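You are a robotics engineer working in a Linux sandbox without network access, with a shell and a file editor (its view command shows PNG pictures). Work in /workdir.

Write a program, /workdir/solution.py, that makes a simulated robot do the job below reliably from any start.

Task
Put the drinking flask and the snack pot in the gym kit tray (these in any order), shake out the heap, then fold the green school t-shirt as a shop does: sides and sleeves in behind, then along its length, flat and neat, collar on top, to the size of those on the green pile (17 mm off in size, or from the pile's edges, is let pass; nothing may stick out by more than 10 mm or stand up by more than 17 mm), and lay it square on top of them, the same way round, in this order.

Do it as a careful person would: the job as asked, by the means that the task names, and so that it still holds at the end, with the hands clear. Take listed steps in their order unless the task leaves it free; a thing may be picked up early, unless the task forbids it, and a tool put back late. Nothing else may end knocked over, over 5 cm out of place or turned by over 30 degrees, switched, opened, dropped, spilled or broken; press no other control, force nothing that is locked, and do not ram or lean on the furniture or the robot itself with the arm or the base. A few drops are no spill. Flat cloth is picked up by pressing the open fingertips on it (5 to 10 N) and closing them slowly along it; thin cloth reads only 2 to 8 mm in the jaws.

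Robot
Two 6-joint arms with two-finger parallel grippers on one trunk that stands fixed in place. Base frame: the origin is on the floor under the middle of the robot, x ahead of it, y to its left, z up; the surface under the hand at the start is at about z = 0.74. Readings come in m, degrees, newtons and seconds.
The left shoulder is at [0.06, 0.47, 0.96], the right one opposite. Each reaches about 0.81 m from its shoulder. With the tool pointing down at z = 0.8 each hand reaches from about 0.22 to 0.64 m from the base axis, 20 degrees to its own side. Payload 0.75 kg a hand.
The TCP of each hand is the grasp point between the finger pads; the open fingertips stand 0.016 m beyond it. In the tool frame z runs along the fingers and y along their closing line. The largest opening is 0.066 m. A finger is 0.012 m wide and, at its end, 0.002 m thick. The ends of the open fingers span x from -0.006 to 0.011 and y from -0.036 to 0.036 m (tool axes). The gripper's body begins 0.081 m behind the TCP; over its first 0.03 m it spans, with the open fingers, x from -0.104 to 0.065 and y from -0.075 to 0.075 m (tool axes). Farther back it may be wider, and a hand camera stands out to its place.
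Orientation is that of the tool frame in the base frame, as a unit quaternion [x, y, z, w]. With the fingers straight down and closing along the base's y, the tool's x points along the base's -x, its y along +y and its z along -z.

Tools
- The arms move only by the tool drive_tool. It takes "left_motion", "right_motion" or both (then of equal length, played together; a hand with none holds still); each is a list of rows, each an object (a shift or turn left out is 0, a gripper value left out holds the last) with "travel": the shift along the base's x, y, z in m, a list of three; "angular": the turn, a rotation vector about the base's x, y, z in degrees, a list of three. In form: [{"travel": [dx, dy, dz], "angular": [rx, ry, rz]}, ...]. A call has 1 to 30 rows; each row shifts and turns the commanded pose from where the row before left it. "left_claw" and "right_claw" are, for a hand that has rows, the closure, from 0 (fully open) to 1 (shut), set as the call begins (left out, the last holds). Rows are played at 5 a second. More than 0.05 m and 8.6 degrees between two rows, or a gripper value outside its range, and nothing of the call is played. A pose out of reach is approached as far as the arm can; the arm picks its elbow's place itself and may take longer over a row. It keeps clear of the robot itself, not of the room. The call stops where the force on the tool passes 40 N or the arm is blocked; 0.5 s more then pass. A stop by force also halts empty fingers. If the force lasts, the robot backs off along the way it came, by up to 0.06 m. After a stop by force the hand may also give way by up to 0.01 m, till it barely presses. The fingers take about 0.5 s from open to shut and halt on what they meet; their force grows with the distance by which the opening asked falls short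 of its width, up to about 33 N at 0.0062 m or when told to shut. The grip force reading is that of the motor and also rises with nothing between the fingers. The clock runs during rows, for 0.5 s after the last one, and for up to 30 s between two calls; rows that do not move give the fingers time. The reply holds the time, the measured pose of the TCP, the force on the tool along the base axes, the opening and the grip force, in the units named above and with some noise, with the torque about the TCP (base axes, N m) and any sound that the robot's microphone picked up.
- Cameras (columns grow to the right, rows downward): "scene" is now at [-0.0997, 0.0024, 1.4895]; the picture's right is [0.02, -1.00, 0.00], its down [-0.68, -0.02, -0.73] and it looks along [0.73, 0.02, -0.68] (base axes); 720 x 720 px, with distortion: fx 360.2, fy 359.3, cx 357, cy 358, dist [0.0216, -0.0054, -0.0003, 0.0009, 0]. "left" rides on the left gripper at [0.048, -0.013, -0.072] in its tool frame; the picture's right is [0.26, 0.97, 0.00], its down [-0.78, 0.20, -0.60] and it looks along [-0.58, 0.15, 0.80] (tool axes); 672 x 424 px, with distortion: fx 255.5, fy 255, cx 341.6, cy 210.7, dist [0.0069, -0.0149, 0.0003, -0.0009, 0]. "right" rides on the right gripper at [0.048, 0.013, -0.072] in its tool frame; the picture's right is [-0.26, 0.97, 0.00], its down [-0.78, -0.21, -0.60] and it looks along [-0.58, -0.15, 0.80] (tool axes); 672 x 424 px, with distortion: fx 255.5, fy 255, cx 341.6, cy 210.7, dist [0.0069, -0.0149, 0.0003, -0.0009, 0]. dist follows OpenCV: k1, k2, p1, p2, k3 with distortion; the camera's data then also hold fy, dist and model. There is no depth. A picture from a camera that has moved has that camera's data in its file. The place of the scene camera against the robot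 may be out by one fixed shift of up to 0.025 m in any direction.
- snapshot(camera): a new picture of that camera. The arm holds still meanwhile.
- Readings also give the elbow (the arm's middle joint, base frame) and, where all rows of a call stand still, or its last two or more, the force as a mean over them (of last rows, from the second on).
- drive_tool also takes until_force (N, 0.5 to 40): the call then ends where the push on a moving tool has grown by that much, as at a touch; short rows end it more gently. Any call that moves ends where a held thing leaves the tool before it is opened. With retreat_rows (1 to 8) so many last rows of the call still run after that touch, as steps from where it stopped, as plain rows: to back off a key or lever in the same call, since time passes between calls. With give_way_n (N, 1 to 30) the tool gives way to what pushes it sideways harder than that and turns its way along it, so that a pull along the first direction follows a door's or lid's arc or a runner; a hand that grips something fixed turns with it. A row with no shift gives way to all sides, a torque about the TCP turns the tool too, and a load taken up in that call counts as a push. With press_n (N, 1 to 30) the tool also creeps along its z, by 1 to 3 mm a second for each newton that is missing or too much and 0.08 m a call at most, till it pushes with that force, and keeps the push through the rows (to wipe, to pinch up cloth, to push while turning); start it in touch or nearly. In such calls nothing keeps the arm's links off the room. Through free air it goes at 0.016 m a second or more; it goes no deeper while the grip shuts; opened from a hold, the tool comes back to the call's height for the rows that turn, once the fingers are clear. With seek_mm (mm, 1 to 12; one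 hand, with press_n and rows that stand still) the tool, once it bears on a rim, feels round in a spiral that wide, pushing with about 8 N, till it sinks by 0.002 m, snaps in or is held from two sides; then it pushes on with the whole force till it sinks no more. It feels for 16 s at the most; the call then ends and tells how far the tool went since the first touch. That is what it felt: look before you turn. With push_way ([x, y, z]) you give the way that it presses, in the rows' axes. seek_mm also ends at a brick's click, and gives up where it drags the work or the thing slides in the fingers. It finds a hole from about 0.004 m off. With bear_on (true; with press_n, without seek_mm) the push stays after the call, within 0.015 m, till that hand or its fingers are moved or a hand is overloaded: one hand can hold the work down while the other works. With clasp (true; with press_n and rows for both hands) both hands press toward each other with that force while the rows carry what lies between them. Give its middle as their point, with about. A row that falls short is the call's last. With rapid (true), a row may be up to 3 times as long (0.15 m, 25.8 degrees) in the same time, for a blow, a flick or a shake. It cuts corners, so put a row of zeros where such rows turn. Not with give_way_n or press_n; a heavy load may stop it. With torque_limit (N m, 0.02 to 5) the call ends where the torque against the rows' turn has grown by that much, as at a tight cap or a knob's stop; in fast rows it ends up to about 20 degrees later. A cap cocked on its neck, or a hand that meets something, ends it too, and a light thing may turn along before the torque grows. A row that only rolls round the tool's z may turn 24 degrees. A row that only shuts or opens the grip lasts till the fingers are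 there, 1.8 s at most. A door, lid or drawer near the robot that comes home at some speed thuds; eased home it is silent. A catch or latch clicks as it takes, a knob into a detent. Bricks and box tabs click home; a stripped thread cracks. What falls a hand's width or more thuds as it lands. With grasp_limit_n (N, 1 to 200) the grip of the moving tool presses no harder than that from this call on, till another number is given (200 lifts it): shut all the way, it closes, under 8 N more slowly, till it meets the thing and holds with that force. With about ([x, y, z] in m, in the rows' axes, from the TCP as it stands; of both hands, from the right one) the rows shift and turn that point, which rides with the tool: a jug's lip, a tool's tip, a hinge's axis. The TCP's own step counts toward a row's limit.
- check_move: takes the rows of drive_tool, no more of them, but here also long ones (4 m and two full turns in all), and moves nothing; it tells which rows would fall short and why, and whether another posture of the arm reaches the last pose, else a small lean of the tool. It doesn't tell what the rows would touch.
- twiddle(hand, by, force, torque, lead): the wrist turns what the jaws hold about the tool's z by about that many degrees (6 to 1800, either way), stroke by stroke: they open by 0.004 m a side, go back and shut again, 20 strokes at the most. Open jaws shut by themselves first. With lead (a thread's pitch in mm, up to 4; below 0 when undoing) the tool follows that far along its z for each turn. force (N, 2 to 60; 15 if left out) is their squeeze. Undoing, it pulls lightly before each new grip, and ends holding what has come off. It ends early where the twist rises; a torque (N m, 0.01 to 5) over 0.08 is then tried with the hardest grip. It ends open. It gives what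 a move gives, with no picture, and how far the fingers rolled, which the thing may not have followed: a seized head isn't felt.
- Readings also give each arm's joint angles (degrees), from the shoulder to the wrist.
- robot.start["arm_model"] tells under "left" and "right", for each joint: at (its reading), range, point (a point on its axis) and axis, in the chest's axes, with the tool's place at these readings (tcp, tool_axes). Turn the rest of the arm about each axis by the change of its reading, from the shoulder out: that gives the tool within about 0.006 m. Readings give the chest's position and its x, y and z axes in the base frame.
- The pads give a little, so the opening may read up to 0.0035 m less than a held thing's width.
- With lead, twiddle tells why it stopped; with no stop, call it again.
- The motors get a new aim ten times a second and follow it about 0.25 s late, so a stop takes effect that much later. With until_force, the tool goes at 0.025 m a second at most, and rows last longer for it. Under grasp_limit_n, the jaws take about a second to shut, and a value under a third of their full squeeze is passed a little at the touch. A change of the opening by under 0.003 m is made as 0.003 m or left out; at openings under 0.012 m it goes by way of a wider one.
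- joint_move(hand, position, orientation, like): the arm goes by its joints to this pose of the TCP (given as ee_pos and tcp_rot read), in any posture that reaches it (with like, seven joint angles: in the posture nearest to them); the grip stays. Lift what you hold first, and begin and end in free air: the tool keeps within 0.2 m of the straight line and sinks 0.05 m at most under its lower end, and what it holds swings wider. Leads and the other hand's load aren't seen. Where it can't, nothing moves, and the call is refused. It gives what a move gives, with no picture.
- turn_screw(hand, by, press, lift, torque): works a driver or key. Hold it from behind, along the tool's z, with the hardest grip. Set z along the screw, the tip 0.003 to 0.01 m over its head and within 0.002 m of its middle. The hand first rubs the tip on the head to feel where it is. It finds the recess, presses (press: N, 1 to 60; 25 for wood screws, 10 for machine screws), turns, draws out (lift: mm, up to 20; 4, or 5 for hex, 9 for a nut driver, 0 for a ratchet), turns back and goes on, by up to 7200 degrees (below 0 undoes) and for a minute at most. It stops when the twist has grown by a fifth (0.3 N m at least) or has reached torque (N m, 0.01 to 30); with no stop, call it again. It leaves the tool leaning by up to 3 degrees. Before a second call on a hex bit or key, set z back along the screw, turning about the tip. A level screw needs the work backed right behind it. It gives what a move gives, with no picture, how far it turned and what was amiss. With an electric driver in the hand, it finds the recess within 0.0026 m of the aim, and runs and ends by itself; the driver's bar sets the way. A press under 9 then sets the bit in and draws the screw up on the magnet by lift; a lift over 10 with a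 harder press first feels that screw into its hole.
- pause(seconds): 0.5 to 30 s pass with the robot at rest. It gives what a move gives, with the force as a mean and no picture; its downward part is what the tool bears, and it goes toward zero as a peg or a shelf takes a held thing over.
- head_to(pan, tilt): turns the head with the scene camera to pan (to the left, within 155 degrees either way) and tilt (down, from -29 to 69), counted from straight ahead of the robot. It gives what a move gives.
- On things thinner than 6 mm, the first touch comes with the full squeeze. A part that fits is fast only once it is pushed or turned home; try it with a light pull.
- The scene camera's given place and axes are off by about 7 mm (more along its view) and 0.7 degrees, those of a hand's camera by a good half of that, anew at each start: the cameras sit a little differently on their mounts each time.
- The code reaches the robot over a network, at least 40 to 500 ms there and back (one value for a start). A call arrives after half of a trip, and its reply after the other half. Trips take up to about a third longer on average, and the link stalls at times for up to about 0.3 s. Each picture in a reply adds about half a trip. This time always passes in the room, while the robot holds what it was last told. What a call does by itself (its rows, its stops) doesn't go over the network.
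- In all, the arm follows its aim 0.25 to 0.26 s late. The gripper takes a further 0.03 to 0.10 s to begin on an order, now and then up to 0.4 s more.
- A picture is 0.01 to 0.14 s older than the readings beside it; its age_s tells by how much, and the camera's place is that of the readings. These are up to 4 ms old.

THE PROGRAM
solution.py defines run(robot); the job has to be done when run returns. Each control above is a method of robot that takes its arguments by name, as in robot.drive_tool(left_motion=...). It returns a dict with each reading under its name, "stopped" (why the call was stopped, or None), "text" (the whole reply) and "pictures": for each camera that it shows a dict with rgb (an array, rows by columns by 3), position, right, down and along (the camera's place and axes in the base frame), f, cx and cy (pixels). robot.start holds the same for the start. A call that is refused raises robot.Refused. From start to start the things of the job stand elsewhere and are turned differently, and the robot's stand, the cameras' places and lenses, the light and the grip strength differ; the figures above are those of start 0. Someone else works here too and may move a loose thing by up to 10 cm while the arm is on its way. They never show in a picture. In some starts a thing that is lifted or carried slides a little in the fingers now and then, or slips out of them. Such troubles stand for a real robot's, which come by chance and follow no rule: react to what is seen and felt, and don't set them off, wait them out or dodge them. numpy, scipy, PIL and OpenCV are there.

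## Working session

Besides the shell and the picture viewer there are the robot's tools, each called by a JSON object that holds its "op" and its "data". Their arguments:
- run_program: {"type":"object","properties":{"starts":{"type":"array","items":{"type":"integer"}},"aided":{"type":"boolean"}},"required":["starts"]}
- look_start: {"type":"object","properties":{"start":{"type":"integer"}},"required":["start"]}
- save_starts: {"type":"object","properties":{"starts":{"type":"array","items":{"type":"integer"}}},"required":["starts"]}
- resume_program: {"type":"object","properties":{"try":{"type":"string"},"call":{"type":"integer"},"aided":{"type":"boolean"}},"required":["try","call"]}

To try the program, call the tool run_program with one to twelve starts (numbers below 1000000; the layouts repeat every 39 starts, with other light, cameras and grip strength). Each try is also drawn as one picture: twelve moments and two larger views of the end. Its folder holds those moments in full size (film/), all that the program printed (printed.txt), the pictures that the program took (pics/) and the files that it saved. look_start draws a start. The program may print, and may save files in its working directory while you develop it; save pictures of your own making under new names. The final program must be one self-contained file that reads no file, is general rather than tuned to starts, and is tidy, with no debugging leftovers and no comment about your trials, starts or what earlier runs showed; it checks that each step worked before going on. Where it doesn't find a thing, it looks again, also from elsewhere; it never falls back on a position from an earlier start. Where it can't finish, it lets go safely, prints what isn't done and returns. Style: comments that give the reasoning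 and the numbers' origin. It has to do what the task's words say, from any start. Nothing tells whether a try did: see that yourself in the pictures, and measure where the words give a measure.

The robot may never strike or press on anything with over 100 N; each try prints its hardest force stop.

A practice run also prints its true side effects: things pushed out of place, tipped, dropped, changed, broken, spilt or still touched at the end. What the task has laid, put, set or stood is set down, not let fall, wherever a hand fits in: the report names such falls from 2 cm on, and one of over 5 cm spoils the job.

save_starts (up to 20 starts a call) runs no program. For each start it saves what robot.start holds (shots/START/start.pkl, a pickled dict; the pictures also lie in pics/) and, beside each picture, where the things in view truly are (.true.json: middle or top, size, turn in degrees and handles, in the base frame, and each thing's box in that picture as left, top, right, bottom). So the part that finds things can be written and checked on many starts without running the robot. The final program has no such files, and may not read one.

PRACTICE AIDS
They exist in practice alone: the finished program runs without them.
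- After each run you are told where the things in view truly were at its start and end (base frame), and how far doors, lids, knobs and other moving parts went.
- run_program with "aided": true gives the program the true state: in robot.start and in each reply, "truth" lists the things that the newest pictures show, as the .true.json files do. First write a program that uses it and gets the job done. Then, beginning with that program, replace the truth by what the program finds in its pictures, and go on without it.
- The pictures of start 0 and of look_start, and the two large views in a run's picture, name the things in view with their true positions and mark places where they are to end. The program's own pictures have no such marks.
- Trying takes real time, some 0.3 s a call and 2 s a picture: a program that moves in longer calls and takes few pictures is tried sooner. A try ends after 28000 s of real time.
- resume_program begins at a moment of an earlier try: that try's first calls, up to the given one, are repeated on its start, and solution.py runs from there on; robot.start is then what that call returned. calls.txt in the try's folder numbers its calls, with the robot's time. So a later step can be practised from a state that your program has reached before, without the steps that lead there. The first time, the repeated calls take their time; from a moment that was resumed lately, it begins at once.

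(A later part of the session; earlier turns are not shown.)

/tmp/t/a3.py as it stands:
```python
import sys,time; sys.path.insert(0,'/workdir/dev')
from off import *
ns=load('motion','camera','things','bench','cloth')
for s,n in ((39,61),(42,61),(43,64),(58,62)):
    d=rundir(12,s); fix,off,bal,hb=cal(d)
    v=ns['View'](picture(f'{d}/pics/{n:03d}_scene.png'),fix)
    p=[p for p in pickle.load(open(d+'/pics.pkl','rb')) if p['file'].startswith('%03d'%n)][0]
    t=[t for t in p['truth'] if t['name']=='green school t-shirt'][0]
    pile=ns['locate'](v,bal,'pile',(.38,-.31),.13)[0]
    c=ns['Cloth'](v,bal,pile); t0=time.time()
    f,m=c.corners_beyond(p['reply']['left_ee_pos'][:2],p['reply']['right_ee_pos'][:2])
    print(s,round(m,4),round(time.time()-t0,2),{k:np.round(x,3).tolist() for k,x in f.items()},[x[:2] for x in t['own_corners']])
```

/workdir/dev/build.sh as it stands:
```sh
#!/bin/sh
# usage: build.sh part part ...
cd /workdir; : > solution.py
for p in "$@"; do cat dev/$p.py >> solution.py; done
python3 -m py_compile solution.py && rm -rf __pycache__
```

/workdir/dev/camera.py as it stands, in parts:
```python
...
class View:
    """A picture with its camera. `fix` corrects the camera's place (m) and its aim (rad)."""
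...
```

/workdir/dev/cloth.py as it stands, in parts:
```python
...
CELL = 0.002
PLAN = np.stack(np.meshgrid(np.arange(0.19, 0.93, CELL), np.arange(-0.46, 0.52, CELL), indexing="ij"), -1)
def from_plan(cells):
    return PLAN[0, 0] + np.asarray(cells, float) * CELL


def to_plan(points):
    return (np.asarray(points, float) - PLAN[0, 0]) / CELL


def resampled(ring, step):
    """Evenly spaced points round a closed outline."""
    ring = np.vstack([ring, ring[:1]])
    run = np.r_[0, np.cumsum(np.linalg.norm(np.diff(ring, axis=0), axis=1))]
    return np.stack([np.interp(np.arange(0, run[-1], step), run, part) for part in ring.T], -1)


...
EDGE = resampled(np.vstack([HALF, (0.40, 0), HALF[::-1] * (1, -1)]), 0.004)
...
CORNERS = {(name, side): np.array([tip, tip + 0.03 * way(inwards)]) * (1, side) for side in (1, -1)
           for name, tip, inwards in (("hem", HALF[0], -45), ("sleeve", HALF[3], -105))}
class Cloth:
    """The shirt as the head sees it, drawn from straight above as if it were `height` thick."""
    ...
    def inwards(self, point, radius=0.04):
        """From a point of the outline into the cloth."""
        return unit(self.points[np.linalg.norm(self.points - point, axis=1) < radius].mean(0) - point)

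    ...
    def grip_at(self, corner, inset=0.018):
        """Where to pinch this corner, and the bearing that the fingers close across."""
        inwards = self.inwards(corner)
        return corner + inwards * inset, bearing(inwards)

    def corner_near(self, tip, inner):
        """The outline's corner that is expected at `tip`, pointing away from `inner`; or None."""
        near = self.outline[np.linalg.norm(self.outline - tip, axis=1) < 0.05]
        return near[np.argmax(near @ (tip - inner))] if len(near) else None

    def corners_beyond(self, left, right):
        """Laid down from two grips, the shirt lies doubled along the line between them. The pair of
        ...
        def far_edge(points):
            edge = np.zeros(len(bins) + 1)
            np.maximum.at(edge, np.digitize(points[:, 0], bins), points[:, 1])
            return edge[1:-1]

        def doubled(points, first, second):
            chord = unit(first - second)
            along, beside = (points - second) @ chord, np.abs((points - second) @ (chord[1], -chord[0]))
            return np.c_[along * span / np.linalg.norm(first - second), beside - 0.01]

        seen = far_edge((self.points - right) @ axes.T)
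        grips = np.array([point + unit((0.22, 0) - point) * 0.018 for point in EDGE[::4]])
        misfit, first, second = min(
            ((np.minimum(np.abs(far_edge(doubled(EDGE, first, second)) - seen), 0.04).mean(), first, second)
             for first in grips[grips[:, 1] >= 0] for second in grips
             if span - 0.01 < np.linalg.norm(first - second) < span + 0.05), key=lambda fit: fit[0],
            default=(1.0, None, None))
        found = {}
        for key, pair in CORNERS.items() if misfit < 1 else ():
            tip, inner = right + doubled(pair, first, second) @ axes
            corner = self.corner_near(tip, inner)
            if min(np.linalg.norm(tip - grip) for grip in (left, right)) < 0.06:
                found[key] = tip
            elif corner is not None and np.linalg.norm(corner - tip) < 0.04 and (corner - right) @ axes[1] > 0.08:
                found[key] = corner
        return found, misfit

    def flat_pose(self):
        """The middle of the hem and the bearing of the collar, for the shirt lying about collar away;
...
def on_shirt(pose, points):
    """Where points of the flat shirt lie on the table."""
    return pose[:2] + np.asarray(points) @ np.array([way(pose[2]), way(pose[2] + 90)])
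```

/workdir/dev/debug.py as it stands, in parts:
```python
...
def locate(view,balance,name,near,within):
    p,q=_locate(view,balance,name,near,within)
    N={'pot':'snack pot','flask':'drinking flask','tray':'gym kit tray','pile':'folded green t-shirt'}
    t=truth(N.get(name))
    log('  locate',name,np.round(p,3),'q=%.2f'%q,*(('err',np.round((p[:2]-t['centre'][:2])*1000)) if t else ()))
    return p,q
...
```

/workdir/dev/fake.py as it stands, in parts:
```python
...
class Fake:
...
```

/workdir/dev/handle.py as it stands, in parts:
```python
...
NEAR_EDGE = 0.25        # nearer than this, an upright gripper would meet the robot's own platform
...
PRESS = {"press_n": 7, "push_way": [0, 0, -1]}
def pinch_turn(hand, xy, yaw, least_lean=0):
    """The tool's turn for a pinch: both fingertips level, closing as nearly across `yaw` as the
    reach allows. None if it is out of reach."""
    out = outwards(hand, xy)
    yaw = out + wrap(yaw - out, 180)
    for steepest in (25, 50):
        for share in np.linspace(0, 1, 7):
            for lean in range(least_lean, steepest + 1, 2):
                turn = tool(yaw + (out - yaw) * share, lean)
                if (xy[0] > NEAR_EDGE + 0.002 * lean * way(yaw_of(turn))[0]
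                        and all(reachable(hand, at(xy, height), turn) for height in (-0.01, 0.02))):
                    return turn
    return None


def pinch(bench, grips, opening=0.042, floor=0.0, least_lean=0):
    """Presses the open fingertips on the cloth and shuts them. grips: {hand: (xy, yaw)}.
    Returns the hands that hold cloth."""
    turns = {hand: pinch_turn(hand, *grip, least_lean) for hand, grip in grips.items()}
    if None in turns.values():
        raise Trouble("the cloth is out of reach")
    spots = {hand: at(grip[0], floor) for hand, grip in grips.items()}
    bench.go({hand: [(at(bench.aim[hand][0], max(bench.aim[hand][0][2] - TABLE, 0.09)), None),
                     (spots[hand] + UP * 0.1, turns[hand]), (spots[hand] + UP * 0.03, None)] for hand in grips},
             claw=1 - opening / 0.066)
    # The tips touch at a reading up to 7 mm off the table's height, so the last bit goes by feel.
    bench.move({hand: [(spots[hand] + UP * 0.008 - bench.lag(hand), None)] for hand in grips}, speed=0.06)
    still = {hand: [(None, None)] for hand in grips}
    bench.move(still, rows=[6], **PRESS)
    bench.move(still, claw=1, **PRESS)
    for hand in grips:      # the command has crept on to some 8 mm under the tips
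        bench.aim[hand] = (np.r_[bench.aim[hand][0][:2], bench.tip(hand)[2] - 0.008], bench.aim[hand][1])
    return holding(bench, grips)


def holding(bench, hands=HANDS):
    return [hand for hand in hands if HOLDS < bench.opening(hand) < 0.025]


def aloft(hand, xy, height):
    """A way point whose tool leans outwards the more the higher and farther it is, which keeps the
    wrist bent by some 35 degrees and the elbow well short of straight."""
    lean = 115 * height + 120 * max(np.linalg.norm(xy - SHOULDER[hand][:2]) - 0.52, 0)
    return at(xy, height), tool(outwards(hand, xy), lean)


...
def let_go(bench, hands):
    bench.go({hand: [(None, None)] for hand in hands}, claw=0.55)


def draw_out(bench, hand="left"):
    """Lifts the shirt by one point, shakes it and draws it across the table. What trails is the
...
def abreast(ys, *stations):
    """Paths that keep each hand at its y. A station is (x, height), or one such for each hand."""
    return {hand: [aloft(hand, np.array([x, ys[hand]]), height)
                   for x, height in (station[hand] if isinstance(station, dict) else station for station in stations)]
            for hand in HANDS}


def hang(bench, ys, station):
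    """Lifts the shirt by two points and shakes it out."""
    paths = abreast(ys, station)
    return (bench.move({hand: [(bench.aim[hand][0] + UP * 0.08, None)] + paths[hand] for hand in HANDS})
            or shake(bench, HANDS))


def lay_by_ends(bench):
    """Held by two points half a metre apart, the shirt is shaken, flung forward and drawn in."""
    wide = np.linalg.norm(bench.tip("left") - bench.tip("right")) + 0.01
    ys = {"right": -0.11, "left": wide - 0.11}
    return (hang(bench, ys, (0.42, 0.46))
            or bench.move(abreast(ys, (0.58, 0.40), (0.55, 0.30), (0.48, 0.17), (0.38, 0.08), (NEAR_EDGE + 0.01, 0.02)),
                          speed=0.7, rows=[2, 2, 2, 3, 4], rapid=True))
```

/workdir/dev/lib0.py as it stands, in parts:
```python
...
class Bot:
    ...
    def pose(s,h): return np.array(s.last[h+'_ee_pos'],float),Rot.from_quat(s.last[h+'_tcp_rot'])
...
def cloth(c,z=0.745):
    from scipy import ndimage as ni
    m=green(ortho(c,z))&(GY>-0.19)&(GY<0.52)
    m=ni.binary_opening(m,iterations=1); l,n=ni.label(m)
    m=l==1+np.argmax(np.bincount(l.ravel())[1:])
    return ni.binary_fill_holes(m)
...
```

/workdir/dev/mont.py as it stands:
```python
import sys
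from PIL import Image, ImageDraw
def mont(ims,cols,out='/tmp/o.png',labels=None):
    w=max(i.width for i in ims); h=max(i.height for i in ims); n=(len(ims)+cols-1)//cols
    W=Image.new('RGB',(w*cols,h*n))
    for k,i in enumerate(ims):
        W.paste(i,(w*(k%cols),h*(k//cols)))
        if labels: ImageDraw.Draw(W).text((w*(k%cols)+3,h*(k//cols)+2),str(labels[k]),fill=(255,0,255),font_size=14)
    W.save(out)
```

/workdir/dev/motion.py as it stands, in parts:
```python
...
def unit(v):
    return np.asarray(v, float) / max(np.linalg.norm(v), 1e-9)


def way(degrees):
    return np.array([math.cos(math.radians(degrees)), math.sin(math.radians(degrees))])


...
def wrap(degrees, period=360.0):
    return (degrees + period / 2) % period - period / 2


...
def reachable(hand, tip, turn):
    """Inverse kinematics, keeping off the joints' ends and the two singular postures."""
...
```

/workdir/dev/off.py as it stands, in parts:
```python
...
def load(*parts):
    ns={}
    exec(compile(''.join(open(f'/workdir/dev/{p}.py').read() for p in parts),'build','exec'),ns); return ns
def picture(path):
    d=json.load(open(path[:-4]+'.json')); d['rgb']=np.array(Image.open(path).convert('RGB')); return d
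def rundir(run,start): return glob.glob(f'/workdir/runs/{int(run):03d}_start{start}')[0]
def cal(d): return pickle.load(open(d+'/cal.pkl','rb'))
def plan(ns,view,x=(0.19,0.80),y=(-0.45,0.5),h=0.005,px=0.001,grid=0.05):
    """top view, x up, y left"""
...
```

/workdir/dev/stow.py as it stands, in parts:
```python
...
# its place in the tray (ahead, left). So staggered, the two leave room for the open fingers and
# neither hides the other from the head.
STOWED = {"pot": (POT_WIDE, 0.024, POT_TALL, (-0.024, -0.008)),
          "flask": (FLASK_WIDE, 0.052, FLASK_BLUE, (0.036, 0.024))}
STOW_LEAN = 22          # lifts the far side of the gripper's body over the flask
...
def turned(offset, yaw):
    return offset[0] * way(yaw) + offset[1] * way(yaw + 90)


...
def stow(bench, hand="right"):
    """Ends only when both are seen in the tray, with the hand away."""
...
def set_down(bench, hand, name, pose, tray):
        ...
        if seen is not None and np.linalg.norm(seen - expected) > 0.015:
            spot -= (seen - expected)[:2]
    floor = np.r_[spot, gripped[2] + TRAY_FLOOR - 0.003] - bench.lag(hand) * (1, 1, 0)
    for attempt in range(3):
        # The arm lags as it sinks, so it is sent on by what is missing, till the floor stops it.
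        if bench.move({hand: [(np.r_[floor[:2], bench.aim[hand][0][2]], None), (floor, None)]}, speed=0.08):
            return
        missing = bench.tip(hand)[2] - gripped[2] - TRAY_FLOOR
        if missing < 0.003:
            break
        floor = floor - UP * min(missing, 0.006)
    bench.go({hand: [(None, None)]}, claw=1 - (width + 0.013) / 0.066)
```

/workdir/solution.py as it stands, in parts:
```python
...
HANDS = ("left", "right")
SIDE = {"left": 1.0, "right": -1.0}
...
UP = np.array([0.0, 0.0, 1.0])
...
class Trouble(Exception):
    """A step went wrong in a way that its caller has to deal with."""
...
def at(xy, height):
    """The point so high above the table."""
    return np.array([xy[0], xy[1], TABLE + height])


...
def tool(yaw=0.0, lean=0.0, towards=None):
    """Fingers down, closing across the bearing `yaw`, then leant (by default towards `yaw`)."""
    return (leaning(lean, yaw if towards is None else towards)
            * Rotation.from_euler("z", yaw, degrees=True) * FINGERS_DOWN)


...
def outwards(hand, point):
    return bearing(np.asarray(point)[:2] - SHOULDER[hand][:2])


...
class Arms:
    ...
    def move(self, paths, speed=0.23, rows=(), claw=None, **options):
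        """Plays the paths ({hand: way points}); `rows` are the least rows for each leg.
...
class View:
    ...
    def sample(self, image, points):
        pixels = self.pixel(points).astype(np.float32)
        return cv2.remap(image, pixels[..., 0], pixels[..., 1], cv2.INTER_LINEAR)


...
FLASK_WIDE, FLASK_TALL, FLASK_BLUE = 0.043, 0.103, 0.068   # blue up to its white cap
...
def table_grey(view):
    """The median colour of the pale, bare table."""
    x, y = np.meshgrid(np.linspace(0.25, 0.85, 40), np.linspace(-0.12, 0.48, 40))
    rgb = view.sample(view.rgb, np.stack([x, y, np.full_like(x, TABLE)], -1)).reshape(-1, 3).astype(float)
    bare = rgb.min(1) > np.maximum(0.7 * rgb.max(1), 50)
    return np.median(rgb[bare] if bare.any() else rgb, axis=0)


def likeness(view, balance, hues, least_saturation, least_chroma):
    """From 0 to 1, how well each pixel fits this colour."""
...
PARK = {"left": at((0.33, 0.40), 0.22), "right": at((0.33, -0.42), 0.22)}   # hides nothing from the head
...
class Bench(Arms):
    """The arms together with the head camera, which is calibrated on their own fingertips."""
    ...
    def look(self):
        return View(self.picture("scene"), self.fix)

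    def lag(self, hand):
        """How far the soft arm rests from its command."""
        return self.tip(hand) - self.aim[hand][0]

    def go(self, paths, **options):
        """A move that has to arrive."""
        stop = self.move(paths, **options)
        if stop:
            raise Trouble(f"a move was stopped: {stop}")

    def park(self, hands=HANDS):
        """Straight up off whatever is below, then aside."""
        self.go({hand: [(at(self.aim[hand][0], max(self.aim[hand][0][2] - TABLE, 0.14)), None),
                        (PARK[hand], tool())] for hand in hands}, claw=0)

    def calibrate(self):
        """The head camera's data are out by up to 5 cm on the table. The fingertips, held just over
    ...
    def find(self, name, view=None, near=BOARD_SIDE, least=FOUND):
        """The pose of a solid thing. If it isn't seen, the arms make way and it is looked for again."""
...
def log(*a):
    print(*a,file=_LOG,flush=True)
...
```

```bash
cd /workdir; sed -i "s/p\['reply'\]\['left_ee_pos'\]\[:2\],p\['reply'\]\['right_ee_pos'\]\[:2\]/np.array(p['reply']['left_ee_pos'][:2]),np.array(p['reply']['right_ee_pos'][:2])/" /tmp/t/a3.py; python3 /tmp/t/a3.py
```

```text
39 0.009 0.02 {('sleeve', 1): [0.252, 0.385], ('hem', -1): [0.278, -0.146], ('sleeve', -1): [0.524, -0.031]} [[0.27, -0.138], [0.467, 0.104], [0.262, 0.351], [0.533, -0.021]]
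42 0.0046 0.02 {('hem', 1): [0.547, 0.287], ('sleeve', 1): [0.288, 0.368], ('hem', -1): [0.563, -0.009], ('sleeve', -1): [0.255, -0.145]} [[0.56, -0.019], [0.549, 0.289], [0.277, 0.334], [0.261, -0.121]]
43 0.0134 0.02 {('sleeve', 1): [0.25, 0.392], ('hem', -1): [0.25, -0.138], ('sleeve', -1): [0.562, -0.004]} [[0.419, 0.09], [0.249, -0.126], [0.566, 0.004], [0.264, 0.349]]
58 0.02 0.02 {('sleeve', 1): [0.264, 0.38], ('hem', -1): [0.563, -0.005], ('sleeve', -1): [0.262, -0.134]} [[0.403, 0.084], [0.247, -0.111], [0.572, 0.005], [0.267, 0.353]]
```

```bash
cd /workdir; cat > /tmp/t/a4.py <<'E'
import sys,time; sys.path.insert(0,'/workdir/dev')
from off import *
ns=load('motion','camera','things','bench','cloth'); globals().update({k:v for k,v in ns.items() if k not in('plan','picture')})
ims=[]
for s,n in ((43,64),(58,62)):
    d=rundir(12,s); fix,off,bal,hb=cal(d)
    v=View(picture(f'{d}/pics/{n:03d}_scene.png'),fix)
    p=[p for p in pickle.load(open(d+'/pics.pkl','rb')) if p['file'].startswith('%03d'%n)][0]
    pile=locate(v,bal,'pile',(.38,-.31),.13)[0]
    c=Cloth(v,bal,pile)
    im,dr,to=plan(ns,v,x=(0.19,0.66),y=(-0.2,0.46),px=0.001)
    for q in c.outline: dr.point(to(q),fill=(255,0,255))
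    L,R=np.array(p['reply']['left_ee_pos'][:2]),np.array(p['reply']['right_ee_pos'][:2]); print(L,R)
    first,second=np.array([.315,.237]),np.array([.013,-.141]); chord=unit(first-second); span=np.linalg.norm(L-R); ac=unit(L-R)
    for e in EDGE:
        a,b=(e-second)@chord,abs((e-second)@(chord[1],-chord[0]))
        dr.point(to(R+ac*a*span/np.linalg.norm(first-second)+np.array([ac[1],-ac[0]])*(b-.01)),fill=(255,255,0))
    ims.append(im)
mont(ims,2,'/tmp/o.png',['',''])
E
python3 /tmp/t/a4.py
```

```text
[0.2592 0.3564] [ 0.259  -0.1154]
[0.2641 0.3607] [ 0.2567 -0.1119]
```

View /tmp/o.png

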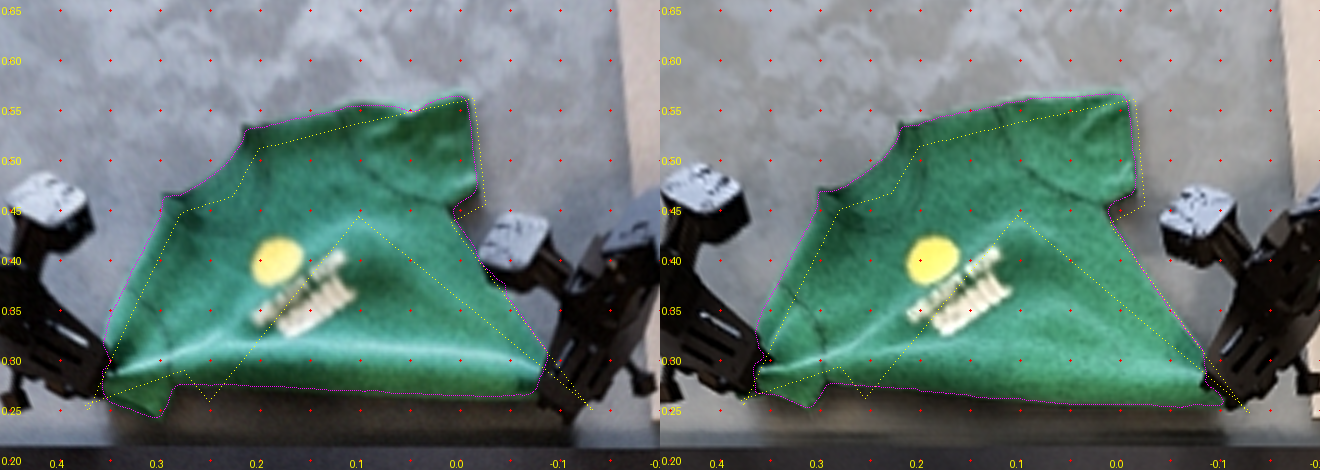

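```bash
cd /workdir; python3 - <<'E'
s=open('dev/cloth.py').read()
s=s.replace('''            return np.c_[along * span / np.linalg.norm(first - second), beside - 0.01]
''','''            return np.c_[along * span / np.linalg.norm(first - second), beside]

        def misfit_of(first, second):
            # The crease may have rolled by 2 cm either way.
            gaps = far_edge(doubled(EDGE, first, second)) - seen
            return np.minimum(np.abs(gaps - np.clip(np.median(gaps), -0.02, 0.03)), 0.03).mean()
''')
s=s.replace('''((np.minimum(np.abs(far_edge(doubled(EDGE, first, second)) - seen), 0.04).mean(), first, second)''','''((misfit_of(first, second), first, second)''')
s=s.replace("for point in EDGE[::4]])","for point in EDGE[::2]])")
s=s.replace("if span - 0.01 < np.linalg.norm(first - second) < span + 0.05)","if span - 0.025 < np.linalg.norm(first - second) < span + 0.05)")
open('dev/cloth.py','w').write(s)
E
python3 /tmp/t/a3.py; grep -n "ENDS\|^def \|hang\|lay" runs/008_start39/log.txt | head -20 | cut -c1-120
```

```text
39 0.0046 0.08 {('sleeve', 1): [0.268, 0.401], ('hem', -1): [0.289, -0.146], ('sleeve', -1): [0.522, -0.033]} [[0.27, -0.138], [0.467, 0.104], [0.262, 0.351], [0.533, -0.021]]
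42 0.0023 0.11 {('hem', 1): [0.547, 0.287], ('hem', -1): [0.563, -0.009], ('sleeve', -1): [0.28, -0.138]} [[0.56, -0.019], [0.549, 0.289], [0.277, 0.334], [0.261, -0.121]]
43 0.0056 0.07 {('sleeve', 1): [0.266, 0.408], ('hem', -1): [0.265, -0.134], ('sleeve', -1): [0.562, -0.004]} [[0.419, 0.09], [0.249, -0.126], [0.566, 0.004], [0.264, 0.349]]
58 0.0057 0.07 {('sleeve', 1): [0.271, 0.413], ('hem', -1): [0.263, -0.13], ('sleeve', -1): [0.564, -0.003]} [[0.403, 0.084], [0.247, -0.111], [0.572, 0.005], [0.267, 0.353]]
```

```bash
cd /workdir; sed -i 's/for grip in (left, right)) < 0.06:/for grip in (left, right)) < 0.08:/' dev/cloth.py
python3 - <<'E'
s=open('dev/stow.py').read()
s=s.replace('"flask": (FLASK_WIDE, 0.052,','"flask": (FLASK_WIDE, 0.071,')
s=s.replace('''neither hides the other from the head.
''','''neither hides the other from the head. The flask is held above its middle, where it hangs upright
# even if it turns between the pads.
''')
s=s.replace("if missing < 0.003:","if missing < 0.005:")
open('dev/stow.py','w').write(s)
s=open('dev/handle.py').read()
s=s.replace('''    bench.move(still, rows=[6], **PRESS)
    bench.move(still, claw=1, **PRESS)
''','''    bench.move(still, rows=[5], **PRESS)
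    bench.move(still, claw=1, **(PRESS if pressed else {}))
''').replace("floor=0.0, least_lean=0):","floor=0.0, least_lean=0, pressed=False):")
s=s.replace('''    return (hang(bench, ys, (0.42, 0.46))
            or bench.move(abreast(ys, (0.58, 0.40), (0.55, 0.30), (0.48, 0.17), (0.38, 0.08), (NEAR_EDGE + 0.01, 0.02)),
                          speed=0.7, rows=[2, 2, 2, 3, 4], rapid=True))
''','''    paths = abreast(ys, (0.58, 0.40), (0.55, 0.30), (0.48, 0.17), (0.38, 0.08), (NEAR_EDGE + 0.01, 0.02))
    paths["left"][-1][0][1] -= 0.02         # slack, or it would spring away when one hand lets go
    return hang(bench, ys, (0.42, 0.46)) or bench.move(paths, speed=0.7, rows=[2, 2, 2, 3, 4], rapid=True)
''')
open('dev/handle.py','w').write(s)
E
cat > dev/e10.py <<'E'

PACKET_WIDE, PACKET_LONG = 0.182, 0.220
def other(hand): return "left" if hand=="right" else "right"
def xy(b,h): return b.tip(h)[:2]

def print_faces_robot(bench):
    view=bench.look()
    left, right = bench.tip("left"), bench.tip("right")
    share, drop = np.meshgrid(np.linspace(0, 1, 70), np.linspace(0.12, 0.40, 70))
    sheet = right + (left - right) * share[..., None] - UP * drop[..., None]
    yellow = view.sample(likeness(view, bench.balance, (35, 85), 0.3, 20), sheet) > 0.5
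    log('sun cells', yellow.sum())
    return yellow.sum() > 25

def tip_grip(cloth,corner,inset=0.016):
    p,yaw=cloth.grip_at(corner,inset); return p,yaw+90

def must(b,cloth,corners,neat=False,**k):
    for attempt in range(3):
        grips={h:(tip_grip(cloth,p) if neat and attempt==0 else cloth.grip_at(p,0.018+0.005*attempt)) for h,p in corners.items()}
        got=pinch(b,grips,opening=0.036 if neat and attempt==0 else 0.042,pressed=attempt>0,**k)
        corners={h:p for h,p in corners.items() if h not in got}
        if not corners: return
        log('MISSED',list(corners))
    raise Trouble('missed')

def clear(b,hands=HANDS,claw=0.4):
    b.go({h:[(None,None)] for h in hands},claw=claw)
    b.go({h:[(b.aim[h][0]+UP*0.07,None),(at((0.36,0.36*SIDE[h]+0.0),0.17),tool(outwards(h,(0.36,0.36*SIDE[h]))))] for h in hands})

def unfold(b,pile):
    def see(h=0.005): return Cloth(b.look(),b.balance,pile,h)
    c=see(0.012)
    C,A=c.corners(0.03); C=np.array([p for p in C if c.inwards(p)[0]>-0.6 and pinch_turn('left',*c.grip_at(p))])
    if not len(C): C=c.outline[[np.argmax(c.outline[:,1])]]
    tip=C[np.argmax(np.linalg.norm(C-c.middle,axis=1))]
    for k in range(2):
        log('ONE',np.round(tip,3))
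        must(b,c,{'left':tip}); draw_out(b)
        c=see(); here=xy(b,'left')
        tip=c.outline[np.argmax(np.linalg.norm(c.outline-here,axis=1))]; L=np.linalg.norm(tip-here); log('strip',round(L,3))
        if L>0.39 and holding(b,['left']): break
        if k==1: raise Trouble('strip')
        let_go(b,['left'])
    must(b,c,{'right':tip})
    for k in range(4):
        stop=lay_by_ends(b); log('ENDS',stop)
        if stop or len(holding(b))<2: raise Trouble('lost')
        c=see(); found,misfit=c.corners_beyond(xy(b,'left'),xy(b,'right')); log('found',round(misfit,4),{k:np.round(v,3).tolist() for k,v in found.items()})
        for name in ('hem','sleeve'):
            pair=sorted((p for key,p in found.items() if key[0]==name),key=lambda p:-p[1])
            new={h:p for h,p in zip(HANDS,pair) if np.linalg.norm(p-xy(b,h))>0.08}
            if len(pair)==2 and new: break
        else:
            name=None; p=c.outline[np.argmax(c.outline[:,0])]; new={min(HANDS,key=lambda h:np.linalg.norm(p-xy(b,h))):p}
        log('NEXT',name,new)
        let_go(b,list(new)); must(b,c,new,neat=name=='hem')
        if name=='hem': break
    mid=pile[1]+turned((0.17,0.092),pile[2])[1]+0.228
    for k in range(3):
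        wide=np.linalg.norm(xy(b,'left')-xy(b,'right'))+0.004; log('hem span',wide)
        ys={h:mid+SIDE[h]*wide/2 for h in HANDS}
        stop=hang(b,ys,(0.45,0.54))
        if stop or len(holding(b))<2: raise Trouble('lost')
        if print_faces_robot(b): break
        log('SWAP')
        spots={'left':np.array([0.265+wide,0.0]),'right':np.array([0.265,0.0])}
        b.go({h:[aloft(h,spots[h]+(0.02,0.26 if h=='left' else 0.21),0.25),aloft(h,spots[h]+(0,0.08),0.08),aloft(h,spots[h],0.015)] for h in HANDS})
        held={h:xy(b,h) for h in HANDS}
        let_go(b,HANDS)
        b.go({h:[(b.aim[h][0]+UP*0.07,None),aloft(h,np.array([0.38,0.25*SIDE[h]]),0.14)] for h in HANDS})
        c=see()
        must(b,c,{'right':c.corner_near(held['left'],held['left']+(-1,1)),'left':c.corner_near(held['right'],held['right']+(1,1))},neat=True)
    lay_by_hem(b,ys)
    c=see(); clear(b)

def lay_by_hem(b,ys):
    b.go(abreast(ys,(0.68,0.48)))
    b.go(abreast(ys,(0.63,0.38),(0.46,0.17),(0.34,0.065),(0.262,0.012)),speed=0.4,rapid=True,rows=[2,4,3,3])

def fold_side(b,cloth,pose,side):
    own='left' if side>0 else 'right'
    corners={own:cloth.corner_near(*on_shirt(pose,CORNERS['sleeve',side])),other(own):cloth.corner_near(*on_shirt(pose,CORNERS['hem',side]))}
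    log('SIDE',side,corners)
    must(b,cloth,corners,neat=True); b.picture(own)
    out=side*way(pose[2]+90); paths={}
    for h in HANDS:
        start=xy(b,h); d=(start-pose[:2])@out-PACKET_WIDE/2; run=2*d-0.012
        paths[h]=[(at(start-out*run*s,k*d+up),None) for s,k,up in ((.12,.45,.02),(.5,.75,.02),(.85,.4,.012),(1,0,.012))]
    b.go(paths,speed=0.15); b.look(); b.picture(own)
    clear(b)

def extent(cloth,yaw):
    uv=cloth.points@np.array([way(yaw),way(yaw+90)]).T
    return np.percentile(uv,0.3,axis=0),np.percentile(uv,99.7,axis=0),uv

def fold_length(b,cloth,yaw):
    lo,hi,uv=extent(cloth,yaw); A=np.array([way(yaw),way(yaw+90)])
    band=uv[uv[:,0]<lo[0]+0.06]; vl,vh=np.percentile(band[:,1],(1,99)); u0=np.percentile(band[:,0],6)-0.003
    log('STRIP',np.round(lo,3),np.round(hi,3),'hem',round(u0,3),round(vl,3),round(vh,3))
    spots={'left':np.array([u0+0.018,vh-0.018])@A,'right':np.array([u0+0.018,vl+0.018])@A}
    for h in HANDS: spots[h][0]=max(spots[h][0],0.272)
    got=pinch(b,{h:(spots[h],outwards(h,spots[h])) for h in HANDS},opening=0.036,least_lean=24)
    if len(got)<2: raise Trouble('missed hem')
    crease=hi[0]-PACKET_LONG; paths={}
    for h in HANDS:
        start=xy(b,h); d=crease-start@A[0]; run=2*d-0.015
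        paths[h]=[(at(start+A[0]*run*s,k*d+up),None) for s,k,up in ((.14,.45,.02),(.5,.8,.02),(.85,.45,.02),(1,0,.022))]
    b.go(paths,speed=0.18); b.look()
    clear(b)

def carry(b,cloth,yaw,pile):
    lo,hi,uv=extent(cloth,yaw); A=np.array([way(yaw),way(yaw+90)]); h='right'
    band=uv[uv[:,0]<lo[0]+0.06]; v=np.percentile(band[:,1],(1,99)).mean()
    log('PACKET',np.round(lo,3),np.round(hi,3),np.round(hi-lo,3))
    spot=np.array([lo[0]+0.012,v])@A; turn=tool(yaw+90,15,yaw)
    b.go({h:[(at(spot,0.1),turn),(at(spot,0.04),None)]},claw=1-0.054/0.066); b.picture(h)
    b.move({h:[(at(spot,0.018)-b.lag(h),None)]},speed=0.06)
    b.move({h:[(None,None)]},rows=[5],**PRESS); b.picture(h)
    b.move({h:[(None,None)]},claw=1); b.picture(h); b.look()
    if not holding(b,[h]): raise Trouble('missed crease')
    b.aim[h]=(np.r_[b.aim[h][0][:2],b.tip(h)[2]-0.008],b.aim[h][1])
    b.go({h:[(at(spot+A[0]*0.03,0.08),None),(at(spot+A[0]*0.12,0.22),tool(yaw+90)),(at(spot+A[0]*0.1,0.32),None)]},speed=0.15); b.look()
    def P(a,up): return at(pile[:2]+way(pile[2])*a,0.048+up)
    b.go({h:[((b.aim[h][0]+P(0.125,0.27))/2,tool(0)),(P(0.125,0.27),tool(pile[2]-90))]}); b.look()
    b.go({h:[(P(0.12,0.2),None),(P(0.09,0.16),None),(P(0.02,0.09),None)]},speed=0.12); b.look()
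    b.go({h:[(P(-0.04,0.04),None),(P(-0.085,0.014),tool(pile[2]-90,15,pile[2]))]},speed=0.1); b.look()
    b.go({h:[(None,None)]},claw=0.25); b.picture(h)
    b.go({h:[(b.aim[h][0]+(-0.02,0,0.08),None),(at((0.3,-0.05),0.25),tool())]}); b.go({h:[(PARK[h]+(0,-0.15,0.05),None)]}); b.look()

def folds(b,pile):
    def see(h=0.005): return Cloth(b.look(),b.balance,pile,h)
    c=see(); pose,gaps=c.flat_pose(); log('FLAT',np.round(pose,3),'bad',np.mean(np.abs(gaps)>0.012).round(2),np.abs(gaps).max().round(3))
    if np.mean(np.abs(gaps)>0.02)>0.3: raise Trouble('not flat')
    fold_side(b,c,pose,-1); c=see()
    fold_side(b,c,pose,1); c=see()
    fold_length(b,c,pose[2]); c=see(0.012)
    carry(b,c,pose[2],pile)

@guarded
def run(robot):
    b=Bench(robot)
    b.calibrate(); log('fix',np.round(b.fix*1000,1),{h:np.round(b.offset[h]*1000,1) for h in HANDS})
    pickle.dump((b.fix,b.offset,b.balance,b.hand_balance),open('cal.pkl','wb'))
    try: stow(b)
    except Trouble as e: log('STOW FAILED',e); print('stow failed'); b.park()
    pile=b.find('pile',None,((.38,-.31),.13)); log('PILE',pile); pickle.dump(pile,open('pile.pkl','wb'))
    unfold(b,pile); folds(b,pile)
E
dev/build.sh motion camera things bench stow cloth handle debug e10
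cat > /tmp/t/dry.py <<'E'
import sys; sys.path[:0]=['/workdir/dev','/workdir']; sys.dont_write_bytecode=True
import solution,fake,cam,pickle
from solution import *
def cal(s): s.balance=table_grey(s.look()); s.hand_balance=table_grey(View(s.picture('right')))
solution.Bench.calibrate=cal
F=fake.Fake(); b=Bench(F); b.calibrate(); b.park()
def synth(poly):
    c=Cloth.__new__(Cloth); m=np.zeros(PLAN.shape[:2],np.uint8); cv2.fillPoly(m,[np.round(to_plan(poly))[:,::-1].astype(np.int32)],1)
    c.mask=m>0; c.points=PLAN[c.mask]; c.middle=c.points.mean(0)
    o=max(cv2.findContours(m,cv2.RETR_EXTERNAL,cv2.CHAIN_APPROX_NONE)[0],key=len); c.outline=resampled(from_plan(o[:,0,::-1]),CELL); return c
for mid,py in ((-0.02,-0.33),(0.035,-0.30)):
    ys={h:mid+SIDE[h]*.14 for h in HANDS}; wide=.285
    pinch(b,{'left':((.535,.275),-45),'right':((.55,-.005),45)}); hang(b,ys,(.45,.54))
    spots={'left':np.array([0.265+wide,0.0]),'right':np.array([0.265,0.0])}
    b.go({h:[aloft(h,spots[h]+(0.02,0.26 if h=='left' else 0.21),0.25),aloft(h,spots[h]+(0,0.08),0.08),aloft(h,spots[h],0.015)] for h in HANDS})
    b.go({h:[(b.aim[h][0]+UP*0.07,None),aloft(h,np.array([0.38,0.25*SIDE[h]]),0.14)] for h in HANDS})
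    pinch(b,{'right':((.55,0),45),'left':((.265,0),135)}); hang(b,ys,(.45,.54)); lay_by_hem(b,ys); clear(b)
    P=np.array([.248,mid,1.]); c=synth(on_shirt(P,EDGE)); pose,g=c.flat_pose(); print(pose,abs(g).max())
    fold_side(b,c,pose,-1); fold_side(b,c,pose,1)
    fold_length(b,synth(on_shirt(P,[(0,.09),(.42,.09),(.42,-.09),(0,-.09)])),1.)
    carry(b,synth(on_shirt(P,[(.2,.09),(.42,.09),(.42,-.09),(.2,-.09)])),1.,np.array([.375,py,3]))
E
cd /tmp/t; python3 dry.py | grep -v "  pic" | sed 's/e=\[[^]]*\]//g; s/F=\[[^]]*\]//g; s/  */ /g' | cut -c1-120 | head -60 | tail -48
```

```text
[ 0| 2.6] park L [0.33 0.4 0.96] l=0 w=66.0 R [ 0.33 -0.42 0.96] l=0 w=66.0 
[ 0| 6.2] pinch L [0.535 0.275 0.77 ] l=0 w=42.0 R [ 0.55 -0.005 0.77 ] l=26 w=42.0 
[ 0| 7.4] pinch L [0.535 0.275 0.748] l=0 w=42.0 R [ 0.55 -0.005 0.748] l=26 w=42.0 
[ 0| 9.2] pinch L [0.535 0.275 0.748] l=0 w=42.0 R [ 0.55 -0.005 0.748] l=26 w=42.0 
[ 0| 10.2] pinch L [0.535 0.275 0.748] l=0 w=3.0 R [ 0.55 -0.005 0.748] l=26 w=3.0 
[ 0| 13.6] hang L [0.45 0.12 1.288] l=63 w=3.0 R [ 0.45 -0.16 1.288] l=62 w=3.0 
[ 0| 16.0] shake L [0.45 0.12 1.288] l=63 w=3.0 R [ 0.45 -0.16 1.288] l=62 w=3.0 
[ 0| 20.8] <module> L [0.55 0. 0.763] l=25 w=3.0 R [ 0.265 -0. 0.763] l=2 w=3.0 
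[ 0| 23.4] <module> L [0.38 0.25 0.888] l=16 w=3.0 R [ 0.38 -0.25 0.888] l=16 w=3.0 
[ 0| 26.2] pinch R [ 0.55 -0. 0.778] l=26 w=42.0 L [0.265 0. 0.778] l=nan w=42.0 
[ 0| 27.6] pinch R [0.55 0. 0.748] l=26 w=42.0 L [0.265 0. 0.748] l=nan w=42.0 
[ 0| 29.4] pinch R [0.55 0. 0.748] l=26 w=42.0 L [0.265 0. 0.748] l=nan w=42.0 
[ 0| 30.4] pinch R [0.55 0. 0.748] l=26 w=3.0 L [0.265 0. 0.748] l=nan w=3.0 
[ 0| 34.0] hang L [0.45 0.12 1.288] l=63 w=3.0 R [ 0.45 -0.16 1.288] l=62 w=3.0 
[ 0| 36.4] shake L [0.45 0.12 1.288] l=63 w=3.0 R [ 0.45 -0.16 1.288] l=62 w=3.0 
[ 0| 38.4] lay_by_hem L [0.68 0.12 1.228] l=78 w=3.0 R [ 0.68 -0.16 1.228] l=76 w=3.0 
[ 0| 41.6] lay_by_hem L [0.262 0.12 0.76 ] l=1 w=3.0 R [ 0.262 -0.16 0.76 ] l=1 w=3.0 
[ 0| 42.6] clear L [0.262 0.12 0.76 ] l=1 w=39.6 R [ 0.262 -0.16 0.76 ] l=1 w=39.6 
[ 0| 45.0] clear L [0.36 0.36 0.918] l=0 w=39.6 R [ 0.36 -0.36 0.918] l=nan w=39.6 
[ 0.24787137 -0.02030764 0.92646722] 0.0033679991024888525
SIDE -1 {'right': array([ 0.57583348, -0.268 ]), 'left': array([ 0.252 , -0.17351472])}/workdir/solution.py:862: RuntimeWarning: invalid value encountered in arccos
  o+=' %s %s e=%s l=%.0f F=%s w=%.1f'%(h[0].upper(),np.round(s.tip(h),3),np.round((s.tip(h)-s.aim[h][0])*1000).astype(int),np.degrees(np.arccos(-z[2])),np.round(r[h+'_contact_force']).astype(int),r[h+'_width']*1000)
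Traceback (most recent call last):
  File "/tmp/t/dry.py", line 19, in <module>
    fold_side(b,c,pose,-1); fold_side(b,c,pose,1)
    ~~~~~~~~~^^^^^^^^^^^^^
  File "/workdir/solution.py", line 990, in fold_side
    must(b,cloth,corners,neat=True); b.picture(own)
    ~~~~^^^^^^^^^^^^^^^^^^^^^^^^^^^
  File "/workdir/solution.py", line 926, in must
    got=pinch(b,grips,opening=0.036 if neat and attempt==0 else 0.042,pressed=attempt>0,**k)
  File "/workdir/solution.py", line 775, in pinch
    raise Trouble("the cloth is out of reach")
solution.Trouble: the cloth is out of reach
```

```bash
cd /workdir; cat dev/e7.py dev/e5.py; head -c 1500 runs/011_start0/log.txt
```

```text
import re
@guarded
def run(robot):
    b=Bench(robot); b.park()
    def rel(h,p,t):
        a=b.aim[h]; d=(p-t.apply(UP)*.016)-(a[0]-a[1].apply(UP)*.016)
        return [dict(travel=(d*(1,1,0)).tolist(),angular=(t*a[1].inv()).as_rotvec(degrees=True).tolist()),dict(travel=[0,0,d[2]])]
    first=True
    for h,y,z,yaw,lean in [('right',y,z,yaw,lean) for y,z in ((-.12,-.008),(.1,-.008),(-.31,.05)) for yaw,lean in ((0,0),(30,0),(60,0),(90,0),(0,-15),(70,30),(90,30),(0,20),(0,40))]+[('left',y,-.008,yaw,lean) for y in (.25,0.) for yaw,lean in ((0,0),(-45,0),(-90,0),(-60,25),(-90,25),(0,25))]+[('right',-.12,z,0,0) for z in (.02,.04,.06,.08)]:
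        t=tool(yaw,lean); p=at((.32,y),z)
        rows=rel(h,p,t)+[dict(travel=[-.01,0,0])]*14
        r=robot.check_move(**{h+'_motion':rows}); tx=r['text'] if isinstance(r,dict) else str(r)
        if first: log(tx[:600]); first=False
        m=re.search(r'row (\d+):([^;]*)',tx)
        log(h,y,z,yaw,lean,('x=%.2f'%(.32-.01*(int(m[1])-2)),m[2][:60]) if m else tx[:80])
    for y in (-.15,0.05,.23):
      for xr,xl,lr,ll in ((.295,.445,0,0),(.295,.445,25,25),(.295,.445,40,40),(.445,.295,25,25)):
        M={}
        for h,x,l in (('right',xr,lr),('left',xl,ll)):
            p=at((x,y),0); t=within_reach(h,p,tool(outwards(h,p),l))
            if t is None: M=None; break
            M[h+'_motion']=rel(h,p,t)
        log(y,xr,xl,lr,ll,M and robot.check_move(**M)['text'][:260].replace('\n',' '))
@guarded
def run(robot):
    b=Bench(robot)
    b.calibrate(); log('fix',np.round(b.fix*1000,1),{h:np.round(b.offset[h]*1000,1) for h in HANDS})
    stow(b)
[   3|  2.5] park         L [0.328 0.398 0.966] e=[-2 -2  6] l=0 F=[ 8 -3  3] w=66.1 R [ 0.33  -0.42   0.963] e=[0 0 3] l=0 F=[8 3 2] w=66.1
right hand would fall short: row 11, 12, 13, 14, 15, 16 (row 11: the arm would meet the robot's body; short by 0.012 m and 0.0 degrees; no clear posture reaches the last pose from here)
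right -0.12 -0.008 0 0 ('x=0.23', " the arm would meet the robot's body")
right -0.12 -0.008 30 0 ('x=0.23', " the arm would meet the robot's body")
right -0.12 -0.008 60 0 ('x=0.24', " the arm would meet the robot's body")
right -0.12 -0.008 90 0 ('x=0.24', " the arm would meet the robot's body")
right -0.12 -0.008 0 -15 ('x=0.20', " the arm would meet the robot's body")
right -0.12 -0.008 70 30 ('x=0.26', " the arm would meet the robot's body")
right -0.12 -0.008 90 30 ('x=0.24', " the arm would meet the robot's body")
right -0.12 -0.008 0 20 ('x=0.27', " the arm would meet the robot's body")
right -0.12 -0.008 0 40 ('x=0.31', " the arm would meet the robot's body")
right 0.1 -0.008 0 0 ('x=0.33', ' the arm is stretched')
right 0.1 -0.008 30 0 ('x=0.33', ' the arm is stretched')
right 0.1 -0.008 60 0 ('x=0.33', ' the arm is stretched')
right 0.1 -0.008 90 0 ('x=0.33', ' the arm is stretched')
right 0.1 -0.008 0 -15 ('x=0.33', ' the arm is stretched')
right 0.1 -0.008 70 30 ('x=0.26', " the arm would meet the robot's body")
right 0.1 -0.008 90 30 ('x=0.24', " the arm would meet the robot's body")
right 0.1 -0.008 0 20 ('x=0.33', ' the arm is stretched')
```

```bash
cd /workdir; python3 - <<'E'
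s=open('dev/handle.py').read()
a=s.index('    out = outwards(hand, xy)\n'); b=s.index('def pinch(')
s=s[:a]+'''    out = outwards(hand, xy)
    options = [(abs(wrap(out + aside - yaw, 180)) + 0.2 * abs(aside) + lean + 2 * max(lean - 30, 0), out + aside, lean)
               for aside in range(-90, 91, 6) for lean in range(least_lean, 51, 2)]
    for _, yaw, lean in sorted(options):
        if xy[0] > NEAR_EDGE + 0.002 * lean * way(yaw)[0]:
            turn = tool(yaw, lean)
            if all(reachable(hand, at(xy, height), turn) for height in (-0.01, 0.02)):
                return turn
    return None


'''+s[b:]
open('dev/handle.py','w').write(s)
s=open('dev/e10.py').read()
s=s.replace("(0.262,0.012)","(0.268,0.012)").replace("0.265+wide","0.27+wide").replace("[0.265,0.0]","[0.27,0.0]")
open('dev/e10.py','w').write(s)
E
sed -i 's/np.degrees(np.arccos(-z\[2\]))/np.degrees(np.arccos(min(-z[2],1)))/' dev/debug.py
dev/build.sh motion camera things bench stow cloth handle debug e10; cd /tmp/t; sed -i 's/P=np.array(\[.248/P=np.array([.254/; s/(.265,0),135/(.27,0),135/' dry.py; time python3 dry.py | grep -v "  pic" | sed 's/e=\[[^]]*\]//g; s/F=\[[^]]*\]//g; s/  */ /g' | cut -c1-120 | grep -v "pinch.*w=42\|pinch.*w=36\|clear" | tail -34
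```

```text
SIDE -1 {'right': array([ 0.58183348, -0.268 ]), 'left': array([ 0.258 , -0.17351472])}
[ 0| 53.0] pinch R [ 0.576 -0.253 0.748] l=0 w=3.0 L [ 0.269 -0.162 0.748] l=22 w=3.0 
[ 0| 56.8] fold_side L [ 0.267 -0.072 0.76 ] l=22 w=3.0 R [0.572 0.029 0.76 ] l=36 w=3.0 
SIDE 1 {'left': array([0.57160094, 0.23960094]), 'right': array([0.25291587, 0.134 ])}
[ 0| 69.8] pinch L [0.568 0.224 0.748] l=0 w=3.0 R [0.264 0.123 0.748] l=12 w=3.0 
[ 0| 73.8] fold_side L [ 0.572 -0.061 0.76 ] l=49 w=3.0 R [0.266 0.031 0.76 ] l=12 w=3.0 
STRIP [ 0.254 -0.115] [0.673 0.066] hem 0.253 -0.113 0.065
[ 0| 87.0] pinch L [0.272 0.051 0.748] l=24 w=3.0 R [ 0.273 -0.091 0.748] l=24 w=3.0 
[ 0| 90.8] fold_length L [0.618 0.058 0.77 ] l=36 w=3.0 R [ 0.622 -0.085 0.77 ] l=33 w=3.0 
PACKET [ 0.453 -0.114] [0.674 0.067] [0.221 0.181]
[ 0| 99.6] carry R [ 0.466 -0.016 0.788] l=15 w=54.0 
[ 0|101.0] carry R [ 0.466 -0.016 0.758] l=15 w=54.0 
[ 0|102.8] carry R [ 0.466 -0.016 0.758] l=15 w=54.0 
[ 0|103.8] carry R [ 0.466 -0.016 0.758] l=15 w=3.0 
[ 0|107.2] carry R [ 0.566 -0.014 1.068] l=44 w=3.0 
[ 0|112.6] carry R [ 0.5 -0.323 1.066] l=0 w=3.0 
[ 0|115.6] carry R [ 0.395 -0.329 0.886] l=0 w=3.0 
[ 0|117.8] carry R [ 0.29 -0.334 0.81 ] l=15 w=3.0 
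[ 0|118.8] carry R [ 0.29 -0.334 0.81 ] l=15 w=49.5 
[ 0|122.2] carry R [ 0.3 -0.05 0.998] l=0 w=49.5 
[ 0|125.4] carry R [ 0.33 -0.57 1.018] l=0 w=49.5 
[ 0|133.8] pinch L [0.535 0.275 0.748] l=0 w=3.0 R [ 0.55 -0.005 0.748] l=26 w=3.0 
[ 0|137.2] hang L [0.45 0.175 1.288] l=62 w=3.0 R [ 0.45 -0.105 1.288] l=64 w=3.0 
[ 0|139.6] shake L [0.45 0.175 1.288] l=62 w=3.0 R [ 0.45 -0.105 1.288] l=64 w=3.0 
[ 0|144.2] <module> L [ 0.55 -0. 0.763] l=25 w=3.0 R [ 0.265 -0. 0.763] l=2 w=3.0 
[ 0|146.8] <module> L [0.38 0.25 0.888] l=16 w=3.0 R [ 0.38 -0.25 0.888] l=16 w=3.0 
[ 0|153.8] pinch R [0.55 0. 0.748] l=26 w=3.0 L [0.27 0. 0.748] l=0 w=3.0 
[ 0|157.4] hang L [0.45 0.175 1.288] l=62 w=3.0 R [ 0.45 -0.105 1.288] l=64 w=3.0 
[ 0|159.8] shake L [0.45 0.175 1.288] l=62 w=3.0 R [ 0.45 -0.105 1.288] l=64 w=3.0 
[ 0|161.8] lay_by_hem L [0.68 0.175 1.228] l=75 w=3.0 R [ 0.68 -0.105 1.228] l=80 w=3.0 
[ 0|165.0] lay_by_hem L [0.268 0.175 0.76 ] l=1 w=3.0 R [ 0.268 -0.105 0.76 ] l=1 w=3.0 
[0.25389889 0.0355441 0.85837451] 0.0033735908322214013
SIDE -1 {'right': array([ 0.58046804, -0.21353196]), 'left': array([ 0.25765685, -0.11765685])}
[ 0|176.4] pinch R [ 0.576 -0.198 0.748] l=0 w=3.0 L [ 0.269 -0.106 0.748] l=8 w=3.0 Traceback (most recent call last):
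  File "/tmp/t/dry.py", line 19, in <module>
    fold_side(b,c,pose,-1); fold_side(b,c,pose,1)
    ~~~~~~~~~^^^^^^^^^^^^^
  File "/workdir/solution.py", line 994, in fold_side
    b.go(paths,speed=0.15); b.look(); b.picture(own)
    ~~~~^^^^^^^^^^^^^^^^^^
  File "/workdir/solution.py", line 428, in go
    stop = self.move(paths, **options)
  File "/workdir/solution.py", line 857, in _lmove
    stop=_move(s,paths,*a,**k); r=s.reply
  File "/workdir/solution.py", line 173, in move
    poses, wish = self.plan(paths, speed, rows, options.get("rapid", False))
                  ~~~~~~~~~^^^^^^^^^^^^^^^^^^^^^^^^^^^^^^^^^^^^^^^^^^^^^^^^^
  File "/workdir/solution.py", line 146, in plan
    steps = {hand: self.leg(hand, poses[hand][-1][0], wish[hand], *ends[hand], count)
                   ~~~~~~~~^^^^^^^^^^^^^^^^^^^^^^^^^^^^^^^^^^^^^^^^^^^^^^^^^^^^^^^^^^
  File "/workdir/solution.py", line 166, in leg
    raise Trouble(f"the {hand} hand cannot reach {np.round(point, 3)}")
solution.Trouble: the right hand cannot reach [0.571 0.085 0.752]

real	0m0.895s
user	0m1.042s
sys	0m0.058s
```

```bash
cd /workdir; python3 - <<'E'
s=open('dev/e10.py').read()
s=s.replace("corners={own:cloth.corner_near(*on_shirt(pose,CORNERS['sleeve',side])),","cuff=cloth.outline[np.argmin(np.linalg.norm(cloth.outline-on_shirt(pose,(0.29,0.235*side)),axis=1))]\n    corners={own:cuff,")
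s=s.replace("""def tip_grip(cloth,corner,inset=0.016):
    p,yaw=cloth.grip_at(corner,inset); return p,yaw+90""","""def tip_grip(cloth,corner):
    sharp=np.sum(np.linalg.norm(cloth.points-corner,axis=1)<0.03)*CELL**2/(np.pi*0.03**2)<0.36
    p,yaw=cloth.grip_at(corner,0.016 if sharp else 0.011); return p,yaw+90""")
open('dev/e10.py','w').write(s)
E
dev/build.sh motion camera things bench stow cloth handle debug e10; cd /tmp/t; time python3 dry.py | grep -v "  pic" | sed 's/e=\[[^]]*\]//g; s/F=\[[^]]*\]//g; s/  */ /g' | cut -c1-120 | grep "fold_\|Err\|SIDE"
```

```text
SIDE -1 {'right': array([ 0.54728932, -0.25 ]), 'left': array([ 0.258 , -0.17351472])}
[ 0| 56.6] fold_side L [ 0.267 -0.072 0.76 ] l=22 w=3.0 R [0.549 0.016 0.76 ] l=28 w=3.0 
SIDE 1 {'left': array([0.53980195, 0.21980195]), 'right': array([0.25291587, 0.134 ])}
[ 0| 73.2] fold_side L [ 0.55 -0.048 0.76 ] l=36 w=3.0 R [0.266 0.031 0.76 ] l=12 w=3.0 
[ 0| 89.8] fold_length L [0.618 0.058 0.77 ] l=36 w=3.0 R [ 0.622 -0.085 0.77 ] l=33 w=3.0 
SIDE -1 {'right': array([ 0.54808326, -0.19408326]), 'left': array([ 0.25765685, -0.11765685])}
[ 0|179.0] fold_side L [ 0.267 -0.017 0.76 ] l=8 w=3.0 R [0.55 0.071 0.76 ] l=44 w=3.0 
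SIDE 1 {'left': array([0.54121616, 0.27521616]), 'right': array([0.25257273, 0.188 ])}
[ 0|196.4] fold_side L [0.551 0.008 0.76 ] l=24 w=3.0 R [0.266 0.088 0.76 ] l=26 w=3.0 
[ 1|212.6] fold_length L [0.618 0.112 0.77 ] l=31 w=3.0 R [ 0.622 -0.03 0.77 ] l=42 w=3.0 
real	0m0.989s
user	0m1.128s
sys	0m0.061s
```

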